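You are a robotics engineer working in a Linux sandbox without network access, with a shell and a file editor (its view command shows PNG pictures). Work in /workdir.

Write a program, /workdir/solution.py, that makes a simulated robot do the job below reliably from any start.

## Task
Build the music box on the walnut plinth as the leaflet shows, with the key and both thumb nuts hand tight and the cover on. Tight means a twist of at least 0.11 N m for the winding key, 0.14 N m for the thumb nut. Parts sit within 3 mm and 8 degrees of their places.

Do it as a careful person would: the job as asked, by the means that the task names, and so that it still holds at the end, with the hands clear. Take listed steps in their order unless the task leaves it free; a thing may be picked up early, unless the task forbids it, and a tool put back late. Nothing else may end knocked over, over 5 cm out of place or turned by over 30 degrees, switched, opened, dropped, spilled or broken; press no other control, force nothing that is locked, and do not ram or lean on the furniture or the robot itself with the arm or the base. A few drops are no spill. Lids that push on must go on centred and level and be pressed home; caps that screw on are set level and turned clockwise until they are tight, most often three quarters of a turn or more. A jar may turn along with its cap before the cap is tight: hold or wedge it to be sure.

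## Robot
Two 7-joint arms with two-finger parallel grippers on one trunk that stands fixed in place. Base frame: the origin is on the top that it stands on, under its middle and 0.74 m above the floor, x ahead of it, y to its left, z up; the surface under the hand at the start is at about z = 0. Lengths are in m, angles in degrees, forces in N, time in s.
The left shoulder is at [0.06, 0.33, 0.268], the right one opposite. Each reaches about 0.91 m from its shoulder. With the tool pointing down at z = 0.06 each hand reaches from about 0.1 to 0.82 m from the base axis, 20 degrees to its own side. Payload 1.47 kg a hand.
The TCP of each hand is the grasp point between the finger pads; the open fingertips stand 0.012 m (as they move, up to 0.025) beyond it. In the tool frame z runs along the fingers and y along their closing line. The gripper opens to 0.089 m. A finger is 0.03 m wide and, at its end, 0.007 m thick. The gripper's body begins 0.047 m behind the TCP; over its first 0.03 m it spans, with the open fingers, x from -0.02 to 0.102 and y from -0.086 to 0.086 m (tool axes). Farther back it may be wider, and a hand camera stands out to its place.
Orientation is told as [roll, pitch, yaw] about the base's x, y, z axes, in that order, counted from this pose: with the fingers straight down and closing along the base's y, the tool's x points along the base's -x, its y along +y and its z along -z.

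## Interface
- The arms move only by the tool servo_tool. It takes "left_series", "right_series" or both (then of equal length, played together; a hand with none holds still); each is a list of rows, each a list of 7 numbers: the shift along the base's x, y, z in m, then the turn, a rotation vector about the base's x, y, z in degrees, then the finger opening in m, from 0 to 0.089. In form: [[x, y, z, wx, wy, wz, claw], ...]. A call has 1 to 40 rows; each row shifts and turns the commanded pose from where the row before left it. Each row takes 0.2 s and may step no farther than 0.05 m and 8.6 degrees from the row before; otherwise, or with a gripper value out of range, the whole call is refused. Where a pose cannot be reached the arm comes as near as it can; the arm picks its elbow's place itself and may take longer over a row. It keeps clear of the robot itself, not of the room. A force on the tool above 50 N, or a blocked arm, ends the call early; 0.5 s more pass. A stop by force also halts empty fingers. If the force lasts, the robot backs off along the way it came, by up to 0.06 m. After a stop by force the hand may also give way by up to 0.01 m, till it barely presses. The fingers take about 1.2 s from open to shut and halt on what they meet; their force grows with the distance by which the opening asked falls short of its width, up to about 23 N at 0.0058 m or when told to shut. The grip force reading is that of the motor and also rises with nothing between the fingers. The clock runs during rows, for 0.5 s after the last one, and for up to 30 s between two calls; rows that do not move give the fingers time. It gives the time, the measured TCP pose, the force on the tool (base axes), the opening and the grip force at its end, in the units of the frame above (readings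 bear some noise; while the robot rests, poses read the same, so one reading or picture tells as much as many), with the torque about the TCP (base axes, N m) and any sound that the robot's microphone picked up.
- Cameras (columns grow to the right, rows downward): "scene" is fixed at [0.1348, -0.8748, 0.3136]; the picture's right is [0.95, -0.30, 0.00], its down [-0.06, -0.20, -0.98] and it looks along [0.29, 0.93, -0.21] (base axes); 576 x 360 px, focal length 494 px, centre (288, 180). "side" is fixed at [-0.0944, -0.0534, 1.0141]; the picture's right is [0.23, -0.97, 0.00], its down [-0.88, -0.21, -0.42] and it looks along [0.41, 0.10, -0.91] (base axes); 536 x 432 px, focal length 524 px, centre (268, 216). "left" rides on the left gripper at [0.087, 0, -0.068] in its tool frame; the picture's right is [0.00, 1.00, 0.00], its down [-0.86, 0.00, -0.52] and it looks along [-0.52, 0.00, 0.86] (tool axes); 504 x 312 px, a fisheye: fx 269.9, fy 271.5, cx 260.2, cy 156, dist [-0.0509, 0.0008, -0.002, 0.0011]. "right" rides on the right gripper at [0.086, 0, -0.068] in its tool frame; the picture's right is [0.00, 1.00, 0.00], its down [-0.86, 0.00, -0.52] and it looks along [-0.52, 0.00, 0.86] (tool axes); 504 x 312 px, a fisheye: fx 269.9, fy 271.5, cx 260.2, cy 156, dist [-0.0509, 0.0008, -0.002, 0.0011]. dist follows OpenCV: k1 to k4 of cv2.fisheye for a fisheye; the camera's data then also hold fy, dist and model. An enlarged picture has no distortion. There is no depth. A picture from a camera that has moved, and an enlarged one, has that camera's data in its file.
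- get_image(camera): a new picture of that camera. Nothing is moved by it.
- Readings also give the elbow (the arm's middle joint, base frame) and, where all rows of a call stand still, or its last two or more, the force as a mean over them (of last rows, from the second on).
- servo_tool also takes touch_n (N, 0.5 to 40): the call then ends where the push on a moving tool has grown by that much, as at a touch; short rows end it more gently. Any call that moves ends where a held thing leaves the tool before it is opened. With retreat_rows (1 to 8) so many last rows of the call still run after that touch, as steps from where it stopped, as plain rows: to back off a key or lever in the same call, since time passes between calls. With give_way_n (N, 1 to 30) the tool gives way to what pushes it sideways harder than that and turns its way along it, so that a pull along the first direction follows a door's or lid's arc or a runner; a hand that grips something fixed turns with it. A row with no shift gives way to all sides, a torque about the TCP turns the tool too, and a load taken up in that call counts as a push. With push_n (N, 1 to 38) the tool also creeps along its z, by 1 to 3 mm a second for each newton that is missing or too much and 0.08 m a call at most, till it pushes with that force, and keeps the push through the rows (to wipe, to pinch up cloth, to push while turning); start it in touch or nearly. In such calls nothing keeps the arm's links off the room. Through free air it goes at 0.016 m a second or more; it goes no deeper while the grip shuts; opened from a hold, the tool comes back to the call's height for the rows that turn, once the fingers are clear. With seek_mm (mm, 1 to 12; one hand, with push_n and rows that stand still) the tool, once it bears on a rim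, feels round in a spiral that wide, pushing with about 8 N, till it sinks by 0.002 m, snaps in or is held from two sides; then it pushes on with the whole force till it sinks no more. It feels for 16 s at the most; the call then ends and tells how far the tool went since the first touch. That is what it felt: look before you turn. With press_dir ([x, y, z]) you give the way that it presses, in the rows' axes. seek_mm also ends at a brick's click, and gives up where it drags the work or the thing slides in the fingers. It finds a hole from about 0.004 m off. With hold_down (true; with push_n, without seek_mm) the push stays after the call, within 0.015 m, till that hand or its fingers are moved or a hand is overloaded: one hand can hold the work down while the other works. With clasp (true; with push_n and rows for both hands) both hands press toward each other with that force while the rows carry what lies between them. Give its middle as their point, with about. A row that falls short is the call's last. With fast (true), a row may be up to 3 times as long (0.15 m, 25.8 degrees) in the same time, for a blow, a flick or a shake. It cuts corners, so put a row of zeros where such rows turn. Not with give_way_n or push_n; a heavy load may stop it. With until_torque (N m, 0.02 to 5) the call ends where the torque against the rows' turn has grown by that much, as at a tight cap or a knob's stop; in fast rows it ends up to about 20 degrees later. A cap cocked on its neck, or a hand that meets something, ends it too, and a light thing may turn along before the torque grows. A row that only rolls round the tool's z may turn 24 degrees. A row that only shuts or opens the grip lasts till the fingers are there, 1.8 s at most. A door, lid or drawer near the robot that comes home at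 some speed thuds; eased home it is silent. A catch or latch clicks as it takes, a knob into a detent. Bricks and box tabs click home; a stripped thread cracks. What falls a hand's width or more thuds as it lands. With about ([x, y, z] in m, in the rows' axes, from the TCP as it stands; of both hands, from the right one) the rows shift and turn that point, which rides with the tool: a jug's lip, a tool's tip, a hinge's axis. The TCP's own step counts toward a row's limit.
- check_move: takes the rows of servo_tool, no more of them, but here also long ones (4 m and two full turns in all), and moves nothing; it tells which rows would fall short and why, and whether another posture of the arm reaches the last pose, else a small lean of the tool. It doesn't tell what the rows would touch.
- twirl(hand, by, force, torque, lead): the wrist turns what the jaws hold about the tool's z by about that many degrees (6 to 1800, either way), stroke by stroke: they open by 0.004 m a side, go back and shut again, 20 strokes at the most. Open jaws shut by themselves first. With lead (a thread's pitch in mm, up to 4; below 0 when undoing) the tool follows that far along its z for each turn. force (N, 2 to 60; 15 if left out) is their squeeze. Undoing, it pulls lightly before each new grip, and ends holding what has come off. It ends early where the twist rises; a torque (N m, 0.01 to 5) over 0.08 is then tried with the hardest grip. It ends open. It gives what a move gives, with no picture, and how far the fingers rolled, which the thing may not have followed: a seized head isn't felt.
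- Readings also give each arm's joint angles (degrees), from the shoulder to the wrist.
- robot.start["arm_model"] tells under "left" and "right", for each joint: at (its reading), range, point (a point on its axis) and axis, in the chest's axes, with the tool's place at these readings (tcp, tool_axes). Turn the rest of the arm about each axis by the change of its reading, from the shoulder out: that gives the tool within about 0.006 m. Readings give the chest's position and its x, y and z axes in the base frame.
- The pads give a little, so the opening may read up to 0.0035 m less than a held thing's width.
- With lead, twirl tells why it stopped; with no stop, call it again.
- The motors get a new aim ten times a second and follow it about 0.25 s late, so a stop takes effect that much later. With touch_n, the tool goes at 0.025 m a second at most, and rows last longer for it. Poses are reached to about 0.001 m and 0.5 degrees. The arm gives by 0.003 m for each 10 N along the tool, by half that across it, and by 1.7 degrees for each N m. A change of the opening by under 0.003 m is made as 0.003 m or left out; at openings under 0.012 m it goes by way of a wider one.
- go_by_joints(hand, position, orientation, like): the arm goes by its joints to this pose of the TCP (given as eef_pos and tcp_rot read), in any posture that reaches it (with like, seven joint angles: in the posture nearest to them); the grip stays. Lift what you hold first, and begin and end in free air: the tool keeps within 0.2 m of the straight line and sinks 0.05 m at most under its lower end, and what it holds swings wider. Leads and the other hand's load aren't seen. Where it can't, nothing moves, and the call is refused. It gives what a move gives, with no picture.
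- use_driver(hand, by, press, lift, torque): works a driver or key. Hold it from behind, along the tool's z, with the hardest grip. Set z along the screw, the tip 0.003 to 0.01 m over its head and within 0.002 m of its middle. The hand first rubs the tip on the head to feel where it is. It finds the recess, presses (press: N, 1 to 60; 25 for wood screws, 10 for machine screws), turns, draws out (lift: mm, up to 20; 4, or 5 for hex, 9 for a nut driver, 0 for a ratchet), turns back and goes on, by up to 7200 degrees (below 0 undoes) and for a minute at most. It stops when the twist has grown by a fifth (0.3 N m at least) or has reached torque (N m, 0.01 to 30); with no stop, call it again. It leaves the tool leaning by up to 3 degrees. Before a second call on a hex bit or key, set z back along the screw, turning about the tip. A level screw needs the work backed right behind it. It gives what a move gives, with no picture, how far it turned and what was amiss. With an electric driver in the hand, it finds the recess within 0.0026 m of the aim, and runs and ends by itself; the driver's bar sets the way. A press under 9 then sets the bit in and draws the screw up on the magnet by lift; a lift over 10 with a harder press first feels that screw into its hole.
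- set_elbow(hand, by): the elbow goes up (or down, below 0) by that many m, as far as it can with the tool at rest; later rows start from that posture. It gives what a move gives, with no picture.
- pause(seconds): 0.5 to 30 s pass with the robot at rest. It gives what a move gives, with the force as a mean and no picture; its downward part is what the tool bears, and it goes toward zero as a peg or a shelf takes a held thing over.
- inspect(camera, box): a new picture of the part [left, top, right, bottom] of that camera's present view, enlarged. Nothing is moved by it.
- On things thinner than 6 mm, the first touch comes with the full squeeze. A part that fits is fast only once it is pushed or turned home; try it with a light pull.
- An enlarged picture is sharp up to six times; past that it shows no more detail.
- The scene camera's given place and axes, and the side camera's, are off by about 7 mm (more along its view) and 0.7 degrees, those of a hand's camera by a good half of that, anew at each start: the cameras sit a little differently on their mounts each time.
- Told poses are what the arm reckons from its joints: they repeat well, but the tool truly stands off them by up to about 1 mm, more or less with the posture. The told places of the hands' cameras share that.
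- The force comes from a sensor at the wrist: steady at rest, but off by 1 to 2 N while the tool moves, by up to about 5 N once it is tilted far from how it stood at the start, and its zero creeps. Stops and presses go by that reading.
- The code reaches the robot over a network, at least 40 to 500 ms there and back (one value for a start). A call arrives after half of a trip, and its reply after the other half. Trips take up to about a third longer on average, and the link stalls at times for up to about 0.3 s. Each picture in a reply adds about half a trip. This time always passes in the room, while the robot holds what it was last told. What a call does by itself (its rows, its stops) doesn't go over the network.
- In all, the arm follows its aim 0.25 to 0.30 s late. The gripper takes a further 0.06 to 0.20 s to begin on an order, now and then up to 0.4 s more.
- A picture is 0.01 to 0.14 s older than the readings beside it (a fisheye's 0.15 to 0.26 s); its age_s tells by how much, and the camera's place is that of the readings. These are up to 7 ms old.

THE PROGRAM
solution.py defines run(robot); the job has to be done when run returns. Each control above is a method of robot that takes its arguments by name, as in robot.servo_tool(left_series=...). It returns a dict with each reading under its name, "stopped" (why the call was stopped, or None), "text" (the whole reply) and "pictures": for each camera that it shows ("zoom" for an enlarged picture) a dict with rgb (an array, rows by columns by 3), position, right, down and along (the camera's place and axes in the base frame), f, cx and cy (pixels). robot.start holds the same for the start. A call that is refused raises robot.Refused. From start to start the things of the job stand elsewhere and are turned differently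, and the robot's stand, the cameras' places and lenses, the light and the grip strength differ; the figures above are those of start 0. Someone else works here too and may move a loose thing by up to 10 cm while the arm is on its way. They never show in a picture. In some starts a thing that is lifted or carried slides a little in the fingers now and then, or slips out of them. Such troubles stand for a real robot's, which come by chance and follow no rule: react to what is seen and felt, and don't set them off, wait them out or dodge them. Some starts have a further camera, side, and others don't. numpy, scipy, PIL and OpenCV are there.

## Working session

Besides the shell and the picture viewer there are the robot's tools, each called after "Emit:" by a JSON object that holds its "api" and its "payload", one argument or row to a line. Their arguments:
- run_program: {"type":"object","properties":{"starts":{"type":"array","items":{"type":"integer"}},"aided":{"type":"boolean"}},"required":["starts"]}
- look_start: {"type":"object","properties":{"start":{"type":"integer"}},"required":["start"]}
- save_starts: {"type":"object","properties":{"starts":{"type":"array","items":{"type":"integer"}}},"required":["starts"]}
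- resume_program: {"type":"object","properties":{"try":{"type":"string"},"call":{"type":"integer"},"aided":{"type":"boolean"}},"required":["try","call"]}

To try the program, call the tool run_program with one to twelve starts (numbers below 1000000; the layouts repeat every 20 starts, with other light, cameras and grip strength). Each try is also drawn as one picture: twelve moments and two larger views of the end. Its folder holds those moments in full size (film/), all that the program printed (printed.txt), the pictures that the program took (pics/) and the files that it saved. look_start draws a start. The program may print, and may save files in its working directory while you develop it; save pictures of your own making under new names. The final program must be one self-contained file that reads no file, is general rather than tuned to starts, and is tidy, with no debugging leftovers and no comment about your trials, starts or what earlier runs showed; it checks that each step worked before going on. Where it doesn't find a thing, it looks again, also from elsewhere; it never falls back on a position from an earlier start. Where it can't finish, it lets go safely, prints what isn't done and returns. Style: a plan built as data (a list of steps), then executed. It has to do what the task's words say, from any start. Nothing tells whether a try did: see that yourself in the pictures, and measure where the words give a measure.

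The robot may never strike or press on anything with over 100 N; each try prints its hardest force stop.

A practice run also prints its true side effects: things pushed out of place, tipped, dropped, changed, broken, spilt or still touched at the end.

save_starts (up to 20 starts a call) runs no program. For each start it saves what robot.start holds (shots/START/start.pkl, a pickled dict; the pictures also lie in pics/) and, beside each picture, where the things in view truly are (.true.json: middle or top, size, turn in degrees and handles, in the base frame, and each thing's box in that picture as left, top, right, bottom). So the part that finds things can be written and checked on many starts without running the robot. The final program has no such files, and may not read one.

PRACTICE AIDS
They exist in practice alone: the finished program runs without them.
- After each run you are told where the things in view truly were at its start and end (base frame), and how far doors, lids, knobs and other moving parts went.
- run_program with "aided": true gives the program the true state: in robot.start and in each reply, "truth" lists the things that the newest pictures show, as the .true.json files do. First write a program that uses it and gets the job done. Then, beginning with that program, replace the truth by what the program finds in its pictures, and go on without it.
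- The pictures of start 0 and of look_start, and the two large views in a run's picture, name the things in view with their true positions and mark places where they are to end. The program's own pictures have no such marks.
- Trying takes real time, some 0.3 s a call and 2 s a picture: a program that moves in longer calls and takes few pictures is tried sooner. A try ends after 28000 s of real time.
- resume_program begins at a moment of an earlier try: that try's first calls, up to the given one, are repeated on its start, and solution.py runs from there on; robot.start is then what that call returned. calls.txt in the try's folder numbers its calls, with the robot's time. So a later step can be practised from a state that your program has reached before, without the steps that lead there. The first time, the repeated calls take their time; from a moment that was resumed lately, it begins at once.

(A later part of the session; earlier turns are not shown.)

```bash
cd /workdir && ls -la . src dev runs && wc -l src/* dev/* && cat build.sh && cat src/a_base.py src/b_shape.py
```

```text
.:
total 96
drwxr-xr-x  8 agent agent  4096 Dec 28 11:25 .
drwxr-xr-x 22 root  root   4096 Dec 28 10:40 ..
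-rwxr-xr-x  1 agent agent   118 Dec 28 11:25 build.sh
drwxr-xr-x  2 agent agent  4096 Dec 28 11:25 dev
-rw-r--r--  1 agent agent   583 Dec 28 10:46 montage.py
drwxr-xr-x  2 agent agent  4096 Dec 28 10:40 pics
drwxr-xr-x  9 agent agent  4096 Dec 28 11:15 runs
drwxr-xr-x 22 agent agent  4096 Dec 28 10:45 shots
-rw-r--r--  1 agent agent 54543 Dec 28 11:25 solution.py
drwxr-xr-x  2 agent agent  4096 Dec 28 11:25 src
drwxr-xr-x  3 agent agent  4096 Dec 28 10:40 start0

dev:
total 104
drwxr-xr-x 2 agent agent 4096 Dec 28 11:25 .
drwxr-xr-x 8 agent agent 4096 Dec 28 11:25 ..
-rw-r--r-- 1 agent agent  598 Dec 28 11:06 b1.py
-rw-r--r-- 1 agent agent 1569 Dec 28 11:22 b10.py
-rw-r--r-- 1 agent agent  949 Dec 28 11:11 b2.py
-rw-r--r-- 1 agent agent  778 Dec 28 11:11 b3.py
-rw-r--r-- 1 agent agent 1476 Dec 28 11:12 b4.py
-rw-r--r-- 1 agent agent  869 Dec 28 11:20 b5.py
-rw-r--r-- 1 agent agent  690 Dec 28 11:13 b6.py
-rw-r--r-- 1 agent agent 1600 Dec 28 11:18 b7.py
-rw-r--r-- 1 agent agent 1404 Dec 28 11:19 b8.py
-rw-r--r-- 1 agent agent  559 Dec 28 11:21 b9.py
-rw-r--r-- 1 agent agent 2999 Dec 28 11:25 dbg.py
-rw-r--r-- 1 agent agent 1695 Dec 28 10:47 e1.py
-rw-r--r-- 1 agent agent 2184 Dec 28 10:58 e2.py
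-rw-r--r-- 1 agent agent  303 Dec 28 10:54 e3.py
-rw-r--r-- 1 agent agent 1492 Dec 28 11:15 e4.py
-rw-r--r-- 1 agent agent 1305 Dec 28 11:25 e5.py
-rw-r--r-- 1 agent agent 5291 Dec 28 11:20 models0.py
-rw-r--r-- 1 agent agent  411 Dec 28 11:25 offline.py
-rw-r--r-- 1 agent agent 5085 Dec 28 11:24 tools.py
-rw-r--r-- 1 agent agent 2592 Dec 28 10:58 xj.py
-rw-r--r-- 1 agent agent 5211 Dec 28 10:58 xlib.py

runs:
total 36
drwxr-xr-x 9 agent agent 4096 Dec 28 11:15 .
drwxr-xr-x 8 agent agent 4096 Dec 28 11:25 ..
drwxr-xr-x 4 agent agent 4096 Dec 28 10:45 002_start0
drwxr-xr-x 4 agent agent 4096 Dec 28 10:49 003_start0
drwxr-xr-x 4 agent agent 4096 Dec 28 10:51 004_start15
drwxr-xr-x 4 agent agent 4096 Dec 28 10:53 005_start15
drwxr-xr-x 4 agent agent 4096 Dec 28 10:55 006_start15
drwxr-xr-x 4 agent agent 4096 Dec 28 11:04 007_start15
drwxr-xr-x 4 agent agent 4096 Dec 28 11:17 008_start15

src:
total 72
drwxr-xr-x 2 agent agent 4096 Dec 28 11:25 .
drwxr-xr-x 8 agent agent 4096 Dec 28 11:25 ..
-rw-r--r-- 1 agent agent 1806 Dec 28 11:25 a_base.py
-rw-r--r-- 1 agent agent 7197 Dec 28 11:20 b_shape.py
-rw-r--r-- 1 agent agent 6979 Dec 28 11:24 c_parts.py
-rw-r--r-- 1 agent agent 8729 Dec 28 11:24 d_fit.py
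-rw-r--r-- 1 agent agent 5244 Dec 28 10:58 f_arm.py
-rw-r--r-- 1 agent agent 9347 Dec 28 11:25 g_hand.py
-rw-r--r-- 1 agent agent 3890 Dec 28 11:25 h_look.py
-rw-r--r-- 1 agent agent 7047 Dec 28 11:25 i_work.py
   73 src/a_base.py
  141 src/b_shape.py
  157 src/c_parts.py
  183 src/d_fit.py
   99 src/f_arm.py
  199 src/g_hand.py
   90 src/h_look.py
  145 src/i_work.py
    8 dev/b1.py
   22 dev/b10.py
   14 dev/b2.py
   11 dev/b3.py
   20 dev/b4.py
   14 dev/b5.py
   12 dev/b6.py
   23 dev/b7.py
   25 dev/b8.py
    9 dev/b9.py
   47 dev/dbg.py
   28 dev/e1.py
   32 dev/e2.py
    7 dev/e3.py
   23 dev/e4.py
   19 dev/e5.py
   62 dev/models0.py
   10 dev/offline.py
   78 dev/tools.py
   45 dev/xj.py
   99 dev/xlib.py
 1695 total
#!/bin/sh
cd /workdir; cat src/*.py "$@" > solution.py; python3 -c "import ast;ast.parse(open('solution.py').read())"
import functools
import itertools
from dataclasses import dataclass

import cv2
import numpy as np
from scipy import ndimage
from scipy.optimize import least_squares
from scipy.spatial.transform import Rotation

MM = 0.001
X, Y, Z = np.eye(3)


class Trouble(Exception):
    """A step did not work out."""


class NoWay(Trouble):
    """An arm cannot get where it should; it has not touched anything."""


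# ---------------------------------------------------------------------------
# Poses: 4 x 4 matrices, lengths in m, angles in degrees
# ---------------------------------------------------------------------------

def pose(rotation=None, position=(0, 0, 0)):
    T = np.eye(4)
    if rotation is not None:
        T[:3, :3] = rotation
    T[:3, 3] = position
    return T


def shift(v):
    return pose(None, v)


def turn(rotvec, about=(0, 0, 0)):
    R = Rotation.from_rotvec(np.asarray(rotvec, float), degrees=True).as_matrix()
    return pose(R, about - R @ about)


def inverse(T):
    return pose(T[:3, :3].T, -T[:3, :3].T @ T[:3, 3])


def apply(T, points):
    return np.asarray(points) @ T[:3, :3].T + T[:3, 3]


def unit(v):
    return v / np.maximum(np.linalg.norm(v, axis=-1, keepdims=True), 1e-12)


def turn_between(A, B):
    """Rotation vector, in the base's axes, that takes the axes of A to those of B."""
    return Rotation.from_matrix(B[:3, :3] @ A[:3, :3].T).as_rotvec(degrees=True)


def angle(u, v):
    return float(np.degrees(np.arccos(np.clip(unit(u) @ unit(v), -1, 1))))


def align(u, v, about=(0, 0, 0)):
    """The smallest turn that takes direction u to direction v."""
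    axis = np.cross(u, v)
    if np.linalg.norm(axis) < 1e-9:
        axis = np.cross(u, (0.6, 0.8, 0.1))
    return turn(unit(axis) * angle(u, v), about)


DOWN = pose(np.diag([-1.0, 1.0, -1.0]))


# ---------------------------------------------------------------------------
# Shapes: unions of convex solids, given in mm
# ---------------------------------------------------------------------------

class Solid:
    """A convex solid lofted through rings of corners. Round ones show no edges along their side."""

    def __init__(self, rings, stuff, round_sides=False):
        self.rings, self.stuff, self.round_sides = np.array(rings, float) * MM, stuff, round_sides
        rings, after = self.rings, np.roll(self.rings, -1, 1)
        middle = rings.mean((0, 1))
        sides = unit(np.cross(after[1:] - rings[:-1], rings[1:] - after[:-1]))
        sides *= np.sign(((rings[1:] + rings[:-1] - 2 * middle) * sides).sum(-1, keepdims=True))
        cap = unit(np.cross(rings[0], after[0]).sum(0))
        cap *= np.sign(cap @ (rings[-1].mean(0) - middle))
        ends = np.broadcast_to(cap, (1,) + sides.shape[1:])
        self.faces = np.concatenate([-ends, sides, ends])
        self.normals = np.vstack([-cap, cap, sides.reshape(-1, 3)])
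        self.offsets = (self.normals * np.vstack([rings[0, 0], rings[-1, 0], rings[1:].reshape(-1, 3)])).sum(1)

    def edges(self):
        """Start, end, the normals of the two faces that meet there, and whether it is a crease."""
        rings, sides = self.rings, self.faces[1:-1]
        hoops = (rings, np.roll(rings, -1, 1), self.faces[:-1], self.faces[1:])
        seams = (rings[:-1], rings[1:], np.roll(sides, 1, 1), sides)
        a, b, n1, n2 = (np.vstack([h.reshape(-1, 3), s.reshape(-1, 3)]) for h, s in zip(hoops, seams))
        crease = (n1 * n2).sum(1) < 0.85
        crease[rings.size // 3:] &= not self.round_sides
        return a, b, n1, n2, crease


def circle(radius, z, at=(0, 0), corners=32):
    a = np.linspace(0, 2 * np.pi, corners, endpoint=False)
    return np.column_stack([at[0] + radius * np.cos(a), at[1] + radius * np.sin(a), np.full(corners, z)])


def lathe(profile, stuff, at=(0, 0), axes=(0, 1, 2)):
    """A turned solid from (radius, height) pairs; axes puts its own x, y, z in another order."""
    return Solid([circle(r, z, at)[:, axes] for r, z in profile], stuff, True)


def prism(outline, span, stuff, axes=(0, 1, 2), round_sides=False):
    return Solid([np.array([(u, v, w) for u, v in outline])[:, axes] for w in span], stuff, round_sides)


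def block(xs, ys, zs, stuff):
    return prism([(xs[0], ys[0]), (xs[1], ys[0]), (xs[1], ys[1]), (xs[0], ys[1])], zs, stuff)


def oblong(x, y, radius, z):
    """A ring of corners round a rectangle of these half sizes, with rounded corners."""
    return [(sx * (x - radius) + radius * np.cos(a), sy * (y - radius) + radius * np.sin(a), z)
            for k, (sx, sy) in enumerate(((1, 1), (-1, 1), (-1, -1), (1, -1)))
            for a in np.radians(90 * k + np.array([0, 30, 60, 90]))]


def pillow(x, y, zs, radius, stuff):
    """A block with all its edges rounded."""
    a = np.radians([5, 35, 62, 90])
    steps = list(zip(radius * (1 - np.sin(a)), radius * (1 - np.cos(a))))
    levels = [(inset, zs[0] + rise) for inset, rise in steps] + [(inset, zs[1] - rise) for inset, rise in steps[::-1]]
    return Solid([oblong(x - inset, y - inset, radius - inset, z) for inset, z in levels], stuff, True)


def hole(radius, z, at=(0, 0), facing=1):
    """The rim of a hole in a face that looks up (1) or down (-1)."""
    return circle(radius, z, at, 24) * MM, facing * Z


class Hull:
    """The faces of several convex solids."""

    def __init__(self, solids):
        self.normals = np.vstack([s.normals for s in solids])
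        self.offsets = np.concatenate([s.offsets for s in solids])
        self.firsts = np.cumsum([0] + [len(s.offsets) for s in solids[:-1]])

    def distance(self, points):
        """About how far the points are from the solids; below 0 inside them."""
        return np.maximum.reduceat(points @ self.normals.T - self.offsets, self.firsts, axis=1).min(1)

    def hides(self, points, eye, grown=-0.2 * MM):
        """Whether a solid lies between each point and the eye."""
        near = (points @ self.normals.T - (self.offsets + grown)).astype(np.float32)
        far = (eye @ self.normals.T - (self.offsets + grown)).astype(np.float32)
        with np.errstate(divide='ignore', invalid='ignore'):
            t = near / (near - far)
        enter = np.maximum.reduceat(np.where(near > 0, np.where(far > 0, 2, t), 0), self.firsts, axis=1)
        leave = np.minimum.reduceat(np.where(far > 0, t, 1), self.firsts, axis=1)
        return (enter < leave).any(1)


class Shape:
    """Solids and rims, with points strewn along their edges."""

    def __init__(self, solids, rims=(), spacing=1.0):
        self.solids, self.rims = solids, rims
        self.hull, self.opaque = Hull(solids), Hull([s for s in solids if s.stuff != 'clear'])
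        self.corners = np.vstack([s.rings.reshape(-1, 3) for s in solids])
        self.middle = (self.corners.min(0) + self.corners.max(0)) / 2
        self.radius = np.linalg.norm(self.corners - self.middle, axis=1).max()
        a, b, n1, n2, crease = self.edges()
        length = np.linalg.norm(b - a, axis=1)
        counts = np.maximum(1, np.round(length / (spacing * MM))).astype(int)
        self.edge_of = k = np.repeat(np.arange(len(a)), counts)
        self.share = np.concatenate([(np.arange(n) + 0.5) / n for n in counts])
        self.points = a[k] + (b - a)[k] * self.share[:, None]
        self.tangents, self.n1, self.n2, self.crease = unit(b - a)[k], n1[k], n2[k], crease[k]
        self.weights = np.minimum(1, (length / counts)[k] / (spacing * MM))
        behind, before, beside = (self.hull.distance(self.points + 0.1 * MM * d) < 0
                                  for d in (self.n1 - self.n2, self.n2 - self.n1, self.n1 + self.n2))
        self.seam = (behind | before) & ~beside & ((self.n1 * self.n2).sum(1) < 0.3)
        frame = np.vstack([self.corners, self.points])
        self.frame = frame[np.unique(np.round(frame / (2 * MM)), axis=0, return_index=True)[1]]

    def edges(self):
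        parts = [s.edges() for s in self.solids]
        for rim, normals in self.rims:
            normals = np.broadcast_to(normals, rim.shape)
            parts.append((rim, np.roll(rim, -1, 0), normals, normals, np.ones(len(rim), bool)))
        return (np.concatenate(c) for c in zip(*parts))

    def visible(self, eye):
        """Indices of the edge points that an eye at this place sees as creases or as the outline."""
        rays = eye - self.points
        a, b = (rays * self.n1).sum(1) > 0, (rays * self.n2).sum(1) > 0
        seen = np.flatnonzero(np.where(self.crease, a | b, a != b) & ~self.seam)
        return seen[~self.opaque.hides(self.points[seen], eye)]


def gap(a, A, b, B, far=0.03):
    """The room between two shapes at these poses, up to far; below 0 where they cut into each other."""
    room = far
    for one, other, T in ((a, b, inverse(B) @ A), (b, a, inverse(A) @ B)):
        points = apply(T, one.frame)
        points = points[((points > other.corners.min(0) - room) & (points < other.corners.max(0) + room)).all(1)]
        if len(points):
            room = min(room, other.hull.distance(points).min())
    return room
```

```bash
cd /workdir && cat src/c_parts.py src/d_fit.py
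```

```text
# ---------------------------------------------------------------------------
# The parts of the music box and what stands round them (mm)
# ---------------------------------------------------------------------------

STUDS = ((-14, -21), (36, -21))
ARBOR = (-54, 8)
ALONG_X, ALONG_Y = (2, 0, 1), (0, 2, 1)


def peg(radius, zs, at):
    return lathe([(radius, zs[0]), (radius, zs[1] - 1), (radius - 1, zs[1])], 'steel', at)


def fork(x, y, foot, slot, stuff):
    prongs = [[(y + s * u, slot + v) for u, v in ((3, 0), (8, 0), (8, 10), (5.6, 10), (3, 6))] for s in (1, -1)]
    return [block((x - 2, x + 2), (y - 8, y + 8), (foot, slot), stuff)] + [
        prism(prong, (x - 2, x + 2), stuff, ALONG_X) for prong in prongs]


def rectangle(x, y, z):
    return [(x, y, z), (-x, y, z), (-x, -y, z), (x, -y, z)]


def plinth_shape():
    platform = Solid([rectangle(81, 41, 18), rectangle(81, 41, 22), rectangle(79, 39, 24)], 'walnut')
    return Shape([pillow(95, 55, (3, 18), 3, 'walnut'), platform] + [peg(3, (24, 60), at) for at in STUDS], spacing=1.5)


def bedplate_shape():
    solids = [block((-75, 75), (-29, 29), (0, 6), 'brass'), block((-23.9, 45.9), (-27.9, -14.1), (6, 10.8), 'brass'),
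              peg(3, (6, 30), ARBOR), peg(2, (6, 14), (66, 1)), peg(2, (6, 14), (66, 15))]
    solids += fork(-30, 12, 6, 19, 'brass') + fork(52, 12, 6, 19, 'brass')
    return Shape(solids, [hole(3.4, 10.8, at) for at in STUDS] + [hole(3.4, 0, at, -1) for at in STUDS], 1.2)


def barrel_shape():
    return Shape([lathe([(17, 0), (17, 3)], 'brass'), lathe([(16.55, 3), (16.55, 16)], 'steel')],
                 [hole(4.15, 16), hole(4.15, 0, facing=-1)], 0.7)


def key_shape():
    wing = np.array([(0, 10), (2, 10), (16.1, 12.9), (16.7, 15.2), (16.5, 21), (13.6, 22.9), (0, 19.7)])
    return Shape([lathe([(6, 0), (6, 10)], 'brass')] + [
        prism(wing * (s, 1), (-2.4, 2.4), 'brass', ALONG_Y, True) for s in (1, -1)], [hole(3.9, 0, facing=-1)], 0.5)


def cylinder_shape():
    pieces = [([(10.8, -32), (10.8, 34.6)], 'brass'), ([(12.3, -35), (12.3, -32)], 'steel'),
              ([(4, -38), (4, 38)], 'brass'), ([(2, -44), (2.5, -43.5), (2.5, 43.5), (2, 44)], 'steel')]
    return Shape([lathe(profile, stuff, axes=ALONG_X) for profile, stuff in pieces], spacing=0.8)


def governor_shape():
    return Shape([block((-6.9, 6.9), (-12.9, 12.9), zs, 'blue') for zs in ((0, 9.85), (10.15, 19.6))] + [
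        lathe([(1.5, 19.6), (1.5, 34)], 'steel'), block((-1, 1), (-10.9, 10.9), (24, 32.6), 'brass')], spacing=0.7)


def comb_shape():
    return Shape([block((-34.82, 34.82), (-6.8, 6.8), (0, 10), 'steel'), block((-29.9, 32.9), (6.8, 20.7), (8.5, 10), 'steel')],
                 [hole(3.55, z, (x, 0), facing) for x in (-25, 25) for z, facing in ((10, 1), (0, -1))])


def nut_shape():
    return Shape([lathe([(6.5, 0), (6.5, 8)], 'brass'), lathe([(11.05, 8), (11.05, 18)], 'brass')],
                 [hole(3.25, 18), hole(3.5, 0, facing=-1)], 0.5)


def cover_shape():
    shell = Solid([oblong(85, 45, 4, 0), oblong(85, 45, 4, 59), oblong(84.2, 44.2, 3.5, 61), oblong(82, 42, 2, 62)], 'clear', True)
    knob = [lathe([(4.8, 62), (4.8, 67)], 'brass'), lathe([(8.9, 67), (8.9, 75), (7, 77)], 'brass')]
    inner_rim = np.array(rectangle(82.5, 42.5, 0)) * MM, np.array([-Y, X, Y, -X])
    return Shape([shell] + knob, [inner_rim])


def movement_board_shape():
    rails = [block((x - 4, x + 4), (23, 73), (8, 17), 'board') for x in (-54.5, 54.5)]
    return Shape([block((-100, 100), (-95, 95), (0, 8), 'board'), lathe([(11, 8), (11, 12)], 'board', (66, -48))] + rails,
                 [hole(7, 12, (66, -48))], 2)


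def cover_board_shape():
    solids = [block((-110, 110), (-115, 115), (0, 8), 'board'), block((26, 90), (-35, -21), (8, 16), 'board')]
    return Shape(solids + fork(-86, -22, 8, 21, 'board') + fork(-4, -22, 8, 21, 'board'), spacing=2)


def leaflet_shape():
    return Shape([prism([(-96, 0), (96, 0), (90, 265)], (-210, 210), 'paper', ALONG_X)], spacing=6)


def turns(axis, count):
    return [turn(axis * 360 * k / count) for k in range(count)]


def lying(rotvec, height):
    return shift(Z * height * MM) @ turn(rotvec)


@dataclass(frozen=True)
class Grip:
    """The fingers close along 'across' on the point 'at', their tips reaching 'depth' past it (mm)."""
    at: tuple
    across: tuple
    width: float
    depth: float


@dataclass(eq=False)
class Kind:
    """A shape, how it is gripped, the turns that leave it the same, and the ways it can lie on a flat."""
    shape: Shape
    grips: tuple = ()
    axis: np.ndarray = None
    folds: int = 1
    rests: tuple = (np.eye(4),)

    @property
    def twins(self):
        return turns(Z if self.axis is None else self.axis, self.folds)


ROUND = 24
PLINTH = Kind(plinth_shape())
BEDPLATE = Kind(bedplate_shape(), (Grip((2, 0, 3), (0, 1, 0), 58, 2.3),))
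BARREL = Kind(barrel_shape(), (Grip((0, 0, 10), (0, 1, 0), 33, 6),), Z, ROUND)
KEY = Kind(key_shape(), (Grip((0, 0, 17), (0, 1, 0), 5, 5), Grip((0, 0, 17.5), (1, 0, 0), 33.5, 6)), Z, 2,
           (lying(X * 105, 8.4), np.eye(4)))
CYLINDER = Kind(cylinder_shape(), (Grip((0, 0, 0), (0, 1, 0), 22, 8),), X, ROUND, (lying(X * 0, 11),))
GOVERNOR = Kind(governor_shape(), (Grip((0, 0, 13), (0, 1, 0), 26, 7),), Z, 2, (np.eye(4), lying(Y * 90, 7)))
COMB = Kind(comb_shape(), (Grip((0, 0, 5.5), (1, 0, 0), 70, 4.5),))
NUT = Kind(nut_shape(), (Grip((0, 0, 14), (0, 1, 0), 22, 6),), Z, ROUND)
COVER = Kind(cover_shape(), tuple(Grip((0, 0, 72), across, 18, 7.5) for across in ((0, 1, 0), (1, 0, 0))), Z, 2)
MOVEMENT_BOARD = Kind(movement_board_shape())
COVER_BOARD = Kind(cover_board_shape())
LEAFLET = Kind(leaflet_shape())


def fingertip(opening):
    """How far the fingertips stand beyond the TCP at this opening (both in mm)."""
    return np.interp(opening, (0, 14, 22, 33, 45, 58, 70, 89), (24.4, 25, 25, 24.6, 23.7, 21.4, 18.9, 12))


@functools.lru_cache(None)
def gripper_shape(opening):
    """The gripper in the tool frame at an opening in whole mm. Its camera does not hide things from itself."""
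    pad, tip = opening / 2, fingertip(opening)
    out, back = (np.interp(opening, (0, 20, 58, 89), v) for v in ((50, 58, 74, 86), (-46, -48, -56, -66)))
    solids = [Solid([rectangle(20, 48, -47), rectangle(37, 50, -140), rectangle(40, 40, -190)], 'robot'),
              block((-56, -30), (-18, 18), (-115, -75), 'robot'),
              prism([(96, -62), (109, -85), (85, -101), (35, -130), (35, -118), (71, -76)], (-14, 14), 'clear', ALONG_Y)]
    for s in (1, -1):
        link = [(pad, tip - 40), (pad + 17, tip - 42), (out, back), (out, back - 12), (45, -92), (0.75 * pad, -50)]
        solids += [block((-15.3, 15.3), (s * pad, s * (pad + 7)), (tip - 40, tip), 'robot'),
                   block((-14, 14), (s * (pad + 7), s * (pad + 13)), (tip - 42, tip - 15), 'robot'),
                   prism(cv2.convexHull(np.float32(link))[:, 0] * (s, 1), (-16, 16), 'robot', ALONG_X)]
    return Shape(solids, spacing=2.5)


# ---------------------------------------------------------------------------
# Pictures, and fitting shapes to their edges
# ---------------------------------------------------------------------------

class View:
    """An undistorted picture, the camera's pose, and the things (shape, pose) that block its sight."""

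    def __init__(self, picture, mount, blockers=()):
        self.rgb, self.f = picture['rgb'], picture['f']
        axes = Rotation.from_matrix(np.column_stack([picture[k] for k in ('right', 'down', 'along')])).as_matrix()
        self.told = pose(axes, picture['position'])
        self.centre = np.array([picture['cx'], picture['cy']]) - 0.5
        self.size = np.array(self.rgb.shape[1::-1])
        self.camera, self.blockers = self.told @ mount, list(blockers)
        r, g, b = cv2.split(np.log(self.rgb.astype(np.float32) + 12))
        self.tones = cv2.merge([0.3 * r + 0.55 * g + 0.15 * b, 1.6 * (r - g), 1.1 * (g - b)])
        self.blurred = {}

    @property
    def eye(self):
        return self.camera[:3, 3]

    def project(self, points):
        c = (points - self.eye) @ self.camera[:3, :3]
        depth = np.maximum(c[..., 2], 1e-3)
        return self.centre + self.f * c[..., :2] / depth[..., None], depth

    def rays(self, uv):
        c = (np.asarray(uv, float) - self.centre) / self.f
        return np.concatenate([c, np.ones_like(c[..., :1])], -1) @ self.camera[:3, :3].T

    def on_level(self, uv, z):
        rays = self.rays(uv)
        return self.eye + rays * ((z - self.eye[2]) / np.minimum(rays[..., 2:], -1e-3))

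    def inside(self, uv, margin=3):
        return ((uv > margin) & (uv < self.size - 1 - margin)).all(-1)

    def unblocked(self, points, others=()):
        free = np.ones(len(points), bool)
        for shape, T in itertools.chain(self.blockers, others):
            if free.any():
                back = inverse(T)
                free[free] = ~shape.opaque.hides(apply(back, points[free]), apply(back, self.eye), 0.3 * MM)
        return free

    def smooth(self, sigma):
        sigma = round(2 * sigma) / 2
        if sigma not in self.blurred:
            self.blurred[sigma] = cv2.GaussianBlur(self.tones, (0, 0), sigma)
        return self.blurred[sigma]


def sample(image, uv):
    return cv2.remap(image, uv.astype(np.float32), None, cv2.INTER_LINEAR, borderMode=cv2.BORDER_REPLICATE)


class Edges:
    """The picture's edges found across each visible edge point of a shape, within reach (m) of it."""

    def __init__(self, view, shape, T, reach, others=(), most=500):
        index = shape.visible(apply(inverse(T), view.eye))
        index = index[view.inside(view.project(apply(T, shape.points[index]))[0])]
        index = index[::1 + len(index) // most]
        index = index[view.unblocked(apply(T, shape.points[index]), others)]
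        points = apply(T, shape.points[index])
        uv, depth = view.project(points)
        along = view.project(points + 1e-4 * shape.tangents[index] @ T[:3, :3].T)[0] - uv
        foreshortened = np.linalg.norm(along, axis=1) * depth / (1e-4 * view.f)
        self.view, self.index, self.points, self.uv = view, index, points, uv
        self.weights = shape.weights[index] * np.minimum(1, foreshortened)
        along = unit(along)
        self.across = along[:, ::-1] * (1, -1)
        self.pixel = depth / view.f
        if not len(index):
            self.offsets = self.strength = np.zeros((0, 1))
            self.gradient, self.step = np.zeros((0, 3)), 1
            return
        c = (uv - view.centre) / view.f
        self.gradient = np.column_stack([self.across, -(self.across * c).sum(1)]) @ view.camera[:3, :3].T
        self.step = step = max(1.0, reach / np.median(self.pixel) / 9)
        half = int(np.clip(reach / np.median(self.pixel) / step, 4, 9)) + 2
        ticks = np.arange(-half, half + 1) * step
        line = uv[:, None] + ticks[:, None] * self.across[:, None]
        image = view.smooth(max(1.0, 0.7 * step))
        left, mid, right = (sample(image, line + s * step * along[:, None]) for s in (-1.5, 0, 1.5))
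        profile = (left + mid + right) / 3
        rise = np.linalg.norm(profile[:, 2:] - profile[:, :-2], axis=-1)
        aslant = np.linalg.norm(right - left, axis=-1)[:, 2:-2] / 1.5
        before, here, after = rise[:, :-2], rise[:, 1:-1], rise[:, 2:]
        peak = (here > before) & (here >= after) & view.inside(line[:, 2:-2], 1)
        nudge = 0.5 * (before - after) / np.minimum(before - 2 * here + after, -1e-9)
        self.offsets = (ticks[2:-2] + step * np.where(peak, nudge, 0)) * self.pixel[:, None]
        self.strength = peak * here ** 2 / (here ** 2 + 0.05 ** 2) * np.exp(-(aslant / (0.45 * here + 1e-6)) ** 2)

    def jacobian(self, about):
        """How the points move across their edges with a shift and a turn (rad) about a point."""
        return np.hstack([self.gradient, np.cross(self.points - about, self.gradient)])

    def match(self, moved, sigma):
        """The likeliest offset of each edge, once the points have moved so far, and the trust in it."""
        sigma = np.maximum(sigma, 0.6 * self.pixel)[:, None]
        w = self.strength * np.exp(-0.5 * ((self.offsets - moved[:, None]) / sigma) ** 2)
        total = w.sum(1)
        return (w * self.offsets).sum(1) / (total + 1e-9), self.weights * total / (total + 0.25)

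    def support(self, sigma):
        sigma = np.maximum(sigma, 0.8 * self.pixel)[:, None]
        return (self.strength * np.exp(-0.5 * (self.offsets / sigma) ** 2)).max(1)


def twist(step, about):
    return shift(step[:3]) @ turn(np.degrees(step[3:]), about)


def stiffness(shifts, turns, axes=np.eye(3)):
    """A prior on a pose from its spreads (mm, degrees) along and about the given axes."""
    spread = np.concatenate([np.broadcast_to(shifts, 3) * MM, np.radians(np.broadcast_to(turns, 3))])
    rotate = np.kron(np.eye(2), axes)
    return rotate @ np.diag(spread ** -2.0) @ rotate.T


EDGE_NOISE = 0.8 * MM


def fit(shape, T, views, reaches=(3, 1.5, 0.7), prior=None, others=(), anchor=None):
    """Moves a shape from pose T onto the edges in the views, looking so many mm to each side in turn."""
    prior = stiffness(10, 15) if prior is None else prior
    anchor = T if anchor is None else anchor
    for reach in np.array(reaches) * MM:
        about = apply(T, shape.middle)
        found = [Edges(v, shape, T, reach, others) for v in views]
        jacobians = [e.jacobian(about) for e in found]
        drift = offset(anchor, T, shape.middle)
        step = np.zeros(6)
        for sigma in reach * np.array([0.6, 0.5, 0.4, 0.3, 0.25, 0.2, 0.2]):
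            H, g = prior.copy(), -prior @ drift
            for e, J in zip(found, jacobians):
                target, trust = e.match(J @ step, sigma)
                trust = trust / EDGE_NOISE ** 2
                H += J.T @ (J * trust[:, None])
                g += J.T @ (target * trust)
            step = np.linalg.solve(H, g)
        T = twist(step, about) @ T
    return T


def edge_score(shape, T, views, sigma=0.3, others=()):
    """The share of the shape's visible edges that the views bear out."""
    found = [Edges(v, shape, T, 3 * sigma * MM, others) for v in views]
    total = sum(e.weights.sum() for e in found)
    return sum(e.support(sigma * MM) @ e.weights for e in found) / (total + 5)


def offset(A, B, point):
    """The shift of a point of a thing, and the thing's turn (rad), from pose A to pose B."""
    return np.concatenate([apply(B, point) - apply(A, point), np.radians(turn_between(A, B))])


def camera_mount(shape, sightings):
    """The camera's true pose in its told frame, the shape's pose and the worst misfit, from (view, pose) sightings."""
    floor = np.linalg.inv(stiffness(0.15, 0.05))
    whiten = []
    for view, T in sightings:
        edges = Edges(view, shape, T, 0.7 * MM)
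        J, trust = edges.jacobian(apply(T, shape.middle)), edges.match(np.zeros(len(edges.index)), 0.2 * MM)[1]
        spread = np.linalg.inv(J.T @ (J * trust[:, None]) / EDGE_NOISE ** 2 + stiffness(20, 20)) + floor
        whiten.append(np.linalg.inv(np.linalg.cholesky(spread)))
    first = sightings[0][1]

    def unpack(x):
        return twist(x[:6], np.zeros(3)), twist(x[6:], first[:3, 3]) @ first

    def misfits(x):
        mount, T = unpack(x)
        each = [W @ offset(seen, view.camera @ inverse(view.told @ mount) @ T, shape.middle)
                for (view, seen), W in zip(sightings, whiten)]
        return np.concatenate(each + [x[:3] / (5 * MM), x[3:6] / np.radians(0.6), T[:2, 2] / np.radians(0.1)])

    answer = least_squares(misfits, np.zeros(12), x_scale=MM)
    return *unpack(answer.x), np.linalg.norm(answer.fun[:6 * len(sightings)].reshape(-1, 6), axis=1)
```

```bash
cd /workdir && cat src/f_arm.py src/g_hand.py
```

```text
# ---------------------------------------------------------------------------
# Arm kinematics
# ---------------------------------------------------------------------------

# Rows of balls round the links of the upright left arm: link, from, to (from the shoulder), radius.
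LINK_BALLS = [
    (0, (0, 0, -0.2), (0, 0, 0), 0.055),
    (1, (0, -0.08, 0), (0, -0.08, 0.12), 0.048),
    (1, (0, -0.03, 0.13), (0, 0, 0.19), 0.048),
    (2, (0.02, 0, 0.24), (0.0525, 0, 0.293), 0.052),
    (3, (0.0525, 0.085, 0.293), (-0.025, 0.085, 0.42), 0.046),
    (3, (-0.025, 0.03, 0.44), (-0.025, 0, 0.53), 0.046),
    (4, (-0.025, 0.05, 0.56), (-0.025, 0.06, 0.6355), 0.042),
    (5, (-0.025, 0, 0.6355), (-0.101, 0, 0.62), 0.046),
    (5, (-0.101, 0, 0.67), (-0.101, 0, 0.72), 0.044),
]
# Balls round the gripper, in the tool frame: middle and radius.
GRIPPER_BALLS = [
    ((0, 0.02, -0.085), 0.042), ((0, -0.02, -0.085), 0.042), ((0, 0, -0.125), 0.048),
    ((-0.045, 0, -0.1), 0.03), ((0.087, 0, -0.072), 0.021), ((0.062, 0, -0.105), 0.018),
    ((0, 0.066, -0.055), 0.022), ((0, -0.066, -0.055), 0.022),
    ((0, 0.05, -0.01), 0.024), ((0, -0.05, -0.01), 0.024), ((0, 0, 0.005), 0.022),
]


class Chain:
    """One arm's joints as screw axes of its upright posture; works on many postures at once."""

    def __init__(self, model, chest, side):
        self.limits = np.array(model['range'], float)
        self.axes = unit(np.array(model['axis'], float)) @ chest[:3, :3].T
        self.points = apply(chest, model['point'])
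        tool = chest @ pose(Rotation.from_matrix(np.array(model['tool_axes']).T).as_matrix(), model['tcp'])
        upright = self.links(-np.array([model['at']], float))[0]
        self.axes = np.einsum('kij,kj->ki', upright[:, :3, :3], self.axes)
        self.points = np.array([apply(T, p) for T, p in zip(upright, self.points)])
        self.tool = upright[6] @ tool
        self.shoulder = self.points[1]
        balls = [(link, self.shoulder + np.multiply(p, (1, side, 1)), r) for link, a, b, r in LINK_BALLS
                 for p in np.linspace(a, b, 1 + int(np.ceil(np.linalg.norm(np.subtract(a, b)) / 0.05)))]
        balls += [(6, apply(self.tool, p), r) for p, r in GRIPPER_BALLS]
        self.ball_link, self.ball_middle, self.ball_radius = (np.array(c) for c in zip(*balls))

    def links(self, Q):
        steps = np.tile(np.eye(4), (len(Q), 7, 1, 1))
        turns = (np.radians(Q)[..., None] * self.axes).reshape(-1, 3)
        steps[..., :3, :3] = Rotation.from_rotvec(turns).as_matrix().reshape(-1, 7, 3, 3)
        steps[..., :3, 3] = self.points - np.einsum('nkij,kj->nki', steps[..., :3, :3], self.points)
        for k in range(1, 7):
            steps[:, k] = steps[:, k - 1] @ steps[:, k]
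        return steps

    def tools(self, Q):
        return self.links(Q)[:, 6] @ self.tool

    def balls(self, Q):
        L = self.links(Q)[:, self.ball_link]
        return np.einsum('nbij,bj->nbi', L[..., :3, :3], self.ball_middle) + L[..., :3, 3]

    def solve(self, target, Q, swivel=None, rounds=40):
        """Postures near Q that reach the target; swivel is the rise of the elbow's axis."""
        Q = np.array(Q, float)
        for _ in range(rounds):
            L = self.links(Q)
            T = L[:, 6] @ self.tool
            axes = np.einsum('nkij,kj->nki', L[..., :3, :3], self.axes)
            points = np.einsum('nkij,kj->nki', L[..., :3, :3], self.points) + L[..., :3, 3]
            J, error = np.zeros((len(Q), 7, 7)), np.zeros((len(Q), 7))
            J[..., :3] = np.cross(axes, T[:, None, :3, 3] - points)
            J[..., 3:6] = 0.3 * axes
            error[:, :3] = target[..., :3, 3] - T[:, :3, 3]
            error[:, 3:6] = 0.3 * Rotation.from_matrix(target[..., :3, :3] @ T[:, :3, :3].swapaxes(1, 2)).as_rotvec()
            miss = np.linalg.norm(error, axis=1)
            if swivel is not None:
                J[:, :3, 6] = 0.1 * np.cross(axes[:, :3], axes[:, 3:4])[..., 2]
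                error[:, 6] = 0.1 * (swivel - axes[:, 3, 2])
            if np.abs(error).max() < 2e-5:
                break
            normal = J @ J.swapaxes(1, 2) + (2e-5 + 0.02 * miss ** 2)[:, None, None] * np.eye(7)
            step = np.degrees(np.linalg.solve(normal, J @ error[..., None])[..., 0])
            Q += step / np.maximum(1, np.abs(step).max(1, keepdims=True) / 30)
        Q[:, 6] = (Q[:, 6] + 180) % 360 - 180
        return Q, (miss < 5e-4) & (self.slack(Q).min(1) > 1)

    def slack(self, Q):
        return np.minimum(Q - self.limits[:, 0], self.limits[:, 1] - Q)

    def postures(self, target):
        """A spread of postures, elbow in to elbow out, that reach the target."""
        wrist = target[:3, 3] - 0.2 * target[:3, 2] - self.shoulder
        heading = np.degrees(np.arctan2(wrist[1], wrist[0])) * self.axes[0, 2]
        swivel, swing, bend = (c.ravel() for c in np.meshgrid(np.linspace(-0.6, 0.6, 13), (-45, 0, 45), (-25, 25)))
        Q = np.array([(heading + s, b, -s, 130, 0, 50, 0) for s, b in zip(swing, bend)])
        roll = Rotation.from_matrix(target[:3, :3] @ self.tools(Q)[:, :3, :3].swapaxes(1, 2)).as_rotvec(degrees=True)
        Q[:, 6] = -roll[:, 2] * self.axes[6, 2]
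        Q, good = self.solve(target, Q, swivel)
        return Q[good]


# ---------------------------------------------------------------------------
# The bench and the two hands
# ---------------------------------------------------------------------------

WIDE_OPEN = 0.089
CAMERA = pose(turn(Y * -31.16)[:3, :3] @ np.array([[0, -1, 0], [1, 0, 0], [0, 0, 1]]), (0.0865, 0, -0.068))


class Thing:
    def __init__(self, name, kind):
        self.name, self.kind, self.shape = name, kind, kind.shape
        self.pose, self.mounted = None, False

    @property
    def middle(self):
        return apply(self.pose, self.shape.middle)


class Bench:
    """The robot, its latest readings and what is known of the things on the table."""

    def __init__(self, robot, kinds):
        self.robot, self.readings = robot, robot.start
        self.things = {name: Thing(name, kind) for name, kind in kinds.items()}
        self.level, self.walls = 0.0, (-0.75, 0.5)
        self.hands = [Hand(self, 'left', 1), Hand(self, 'right', -1)]

    def call(self, control, **arguments):
        reply = getattr(self.robot, control)(**arguments)
        if 'left_eef_pos' in reply:
            self.readings = reply
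        return reply

    def standing(self, *but):
        """Shape and pose of each thing whose place is known and that no hand holds."""
        but += tuple(hand.held for hand in self.hands)
        return [(t.shape, t.pose) for t in self.things.values() if t.pose is not None and t not in but]


class Hand:
    def __init__(self, bench, name, side):
        self.bench, self.name, self.side = bench, name, side
        start = bench.readings
        self.chain = Chain(start['arm_model'][name], pose(np.array(start['chest axes']).T, start['chest position']), side)
        self.picture = start['pictures'][name]
        self.opening, self.mount = WIDE_OPEN, np.eye(4)
        self.held, self.hold = None, None

    def reading(self, what):
        return np.array(self.bench.readings[f'{self.name}_{what}'], float)

    @property
    def pose(self):
        axes = Rotation.from_euler('xyz', self.reading('tcp_rot'), degrees=True).as_matrix()
        return pose(axes @ DOWN[:3, :3], self.reading('eef_pos'))

    @property
    def joints(self):
        return self.reading('joint angles')

    @property
    def width(self):
        return float(self.reading('grip_width'))

    @property
    def shape(self):
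        return gripper_shape(round(self.width / MM))

    @property
    def other(self):
        return next(hand for hand in self.bench.hands if hand is not self)

    # Moves by rows

    def play(self, rows, **options):
        """Plays rows of shift and turn; tells why they were stopped, if they were."""
        rows = [[*map(float, row), self.opening] for row in rows]
        for first in range(0, len(rows), 40):
            reply = self.bench.call('servo_tool', **{f'{self.name}_series': rows[first:first + 40]}, **options)
            if reply['stopped']:
                return reply['stopped']
        return None

    def glide(self, target, pace=0.02, **options):
        """Goes straight to a pose, by at most pace (m) a row."""
        move, swing = target[:3, 3] - self.pose[:3, 3], turn_between(self.pose, target)
        count = int(np.ceil(max(np.linalg.norm(move) / pace, np.linalg.norm(swing) / 5, 1)))
        rest = [np.zeros(6)] if np.linalg.norm(move) > 3 * MM else []
        return self.play([np.concatenate([move, swing]) / count] * count + rest, **options)

    def settle(self, target, point=(0, 0, 0), tolerance=0.25 * MM):
        """Corrects the pose until a point of the tool is this near its target."""
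        for _ in range(6):
            miss = offset(self.pose, target, point)
            if np.linalg.norm(miss[:2]) < tolerance and abs(miss[2]) < 2 * tolerance and np.linalg.norm(miss[3:]) < 0.006:
                break
            self.glide(target)

    def open_to(self, opening):
        self.opening = float(np.clip(opening, 0, WIDE_OPEN))
        self.play([np.zeros(6)])

    def pause(self, seconds=0.5):
        self.bench.call('pause', seconds=seconds)

    # Moves by joints

    def room(self, Q, whole=True):
        """For each posture, how far the arm stays from all else; the gripper counts against things only if whole."""
        chain, bench = self.chain, self.bench
        balls, radius, link = chain.balls(Q), chain.ball_radius, chain.ball_link
        foot, foot_radius = balls[0, link == 0], radius[link == 0]
        balls, radius, link = balls[:, link > 0], radius[link > 0], link[link > 0]
        x, y, z = balls.transpose(2, 0, 1)
        others = self.other.chain.balls(self.other.joints[None])[0]
        far = [bench.walls[1] - y, y - bench.walls[0], np.hypot(x + 0.2 * z - 0.01, y) - 0.055,
               (np.linalg.norm(balls[:, :, None] - others, axis=-1) - self.other.chain.ball_radius).min(2),
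               (np.linalg.norm(balls[:, :, None] - foot, axis=-1) - foot_radius).min(2) + (link < 5)]
        near = [z - bench.level] + [shape.hull.distance(apply(inverse(T), balls.reshape(-1, 3))).reshape(z.shape)
                                    for shape, T in bench.standing()]
        room = (np.minimum(np.min(far, 0), np.min(near, 0) + (link == 6) * (not whole)) - radius).min(1)
        if self.held and whole:
            load = apply(self.hold, self.held.shape.frame[::1 + len(self.held.shape.frame) // 60])
            points = np.array([apply(T, load) for T in chain.tools(Q)])
            room = np.minimum(room, points[..., 2].min(1) - bench.level)
            for shape, T in bench.standing():
                room = np.minimum(room, shape.hull.distance(apply(inverse(T), points.reshape(-1, 3))).reshape(len(Q), -1).min(1))
        return room

    def postures(self, target):
        """The postures that reach a pose and leave room, and their costs, the best first."""
        Q = self.chain.postures(target)
        if not len(Q):
            return Q, np.zeros(0)
        room, slack = self.room(Q, whole=False), self.chain.slack(Q)
        cost = (60 * np.maximum(0, 0.06 - room) + (np.maximum(0, 18 - slack) ** 2).sum(1) / 100
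                + (np.abs(Q[:, 2]) + np.abs(Q[:, 4])) / 120 + np.maximum(0, 20 - np.abs(Q[:, 5])) / 10)
        order = [k for k in np.argsort(cost) if room[k] > 0.004 and slack[k].min() > 4]
        return Q[order], cost[order]

    def raised(self, T, height):
        """This pose, lifted if need be until the gripper and its load are that high."""
        points = self.shape.corners
        if self.held:
            points = np.vstack([points, apply(self.hold, self.held.shape.corners)])
        return shift(Z * max(0, height - apply(T, points)[:, 2].min())) @ T

    def travel(self, target, least=0.0):
        """Rises, crosses over by the joints and arrives at or straight above the target, at least so far above."""
        postures = self.postures(target)[0][:8]
        for height in (0.045, 0.075, 0.1, 0.13, 0.18, 0.25):
            begin, end = self.raised(self.pose, height), self.raised(shift(Z * least) @ target, height)
            (first,), reached = self.chain.solve(begin, [self.joints])
            if not reached[0] or not len(postures):
                continue
            for last, good in zip(*self.chain.solve(end, postures)):
                room = self.room(np.linspace(first, last, 4 + int(np.abs(last - first).max() / 5)))
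                if not good or room.min() < min(0.012, max(0.002, min(room[0], room[-1]) - 0.001)):
                    continue
                if np.linalg.norm(begin[:3, 3] - self.pose[:3, 3]) > MM:
                    self.expect_free(self.glide(begin))
                if self.jump(end, last):
                    return
        raise NoWay(f'the {self.name} arm finds no free way')

    def jump(self, target, like):
        angles = Rotation.from_matrix(target[:3, :3] @ DOWN[:3, :3]).as_euler('xyz', degrees=True)
        try:
            reply = self.bench.call('go_by_joints', hand=self.name, position=target[:3, 3].tolist(),
                                    orientation=angles.tolist(), like=like.tolist())
        except self.bench.robot.Refused:
            return False
        self.expect_free(reply['stopped'])
        return True

    def expect_free(self, stopped):
        if stopped:
            raise Trouble(f'the {self.name} arm was stopped: {stopped}')

    def go(self, target):
        self.travel(target)
        if np.linalg.norm(target[:3, 3] - self.pose[:3, 3]) > 2 * MM:
            self.expect_free(self.glide(target))

    # Pictures

    def look(self, point, radius):
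        """An enlarged picture of what lies within a radius of a point."""
        self.pause()
        lens, (rows, columns) = self.picture, self.picture['rgb'].shape[:2]
        sight = apply(inverse(self.pose @ CAMERA @ self.mount), point)
        off_axis = np.arctan2(np.hypot(*sight[:2]), sight[2])
        reach = lens['f'] * off_axis * (1 + lens['dist'][0] * off_axis ** 2)
        half = np.clip(lens['f'] * radius / np.linalg.norm(sight), columns / 12, (columns / 2, rows / 2))
        middle = np.clip((lens['cx'], lens['cy']) + reach * unit(sight[:2]), half, (columns, rows) - half)
        reply = self.bench.call('inspect', camera=self.name, box=[*map(float, middle - half), *map(float, middle + half)])
        return View(reply['pictures']['zoom'], self.mount, [(self.shape, self.pose)])
```

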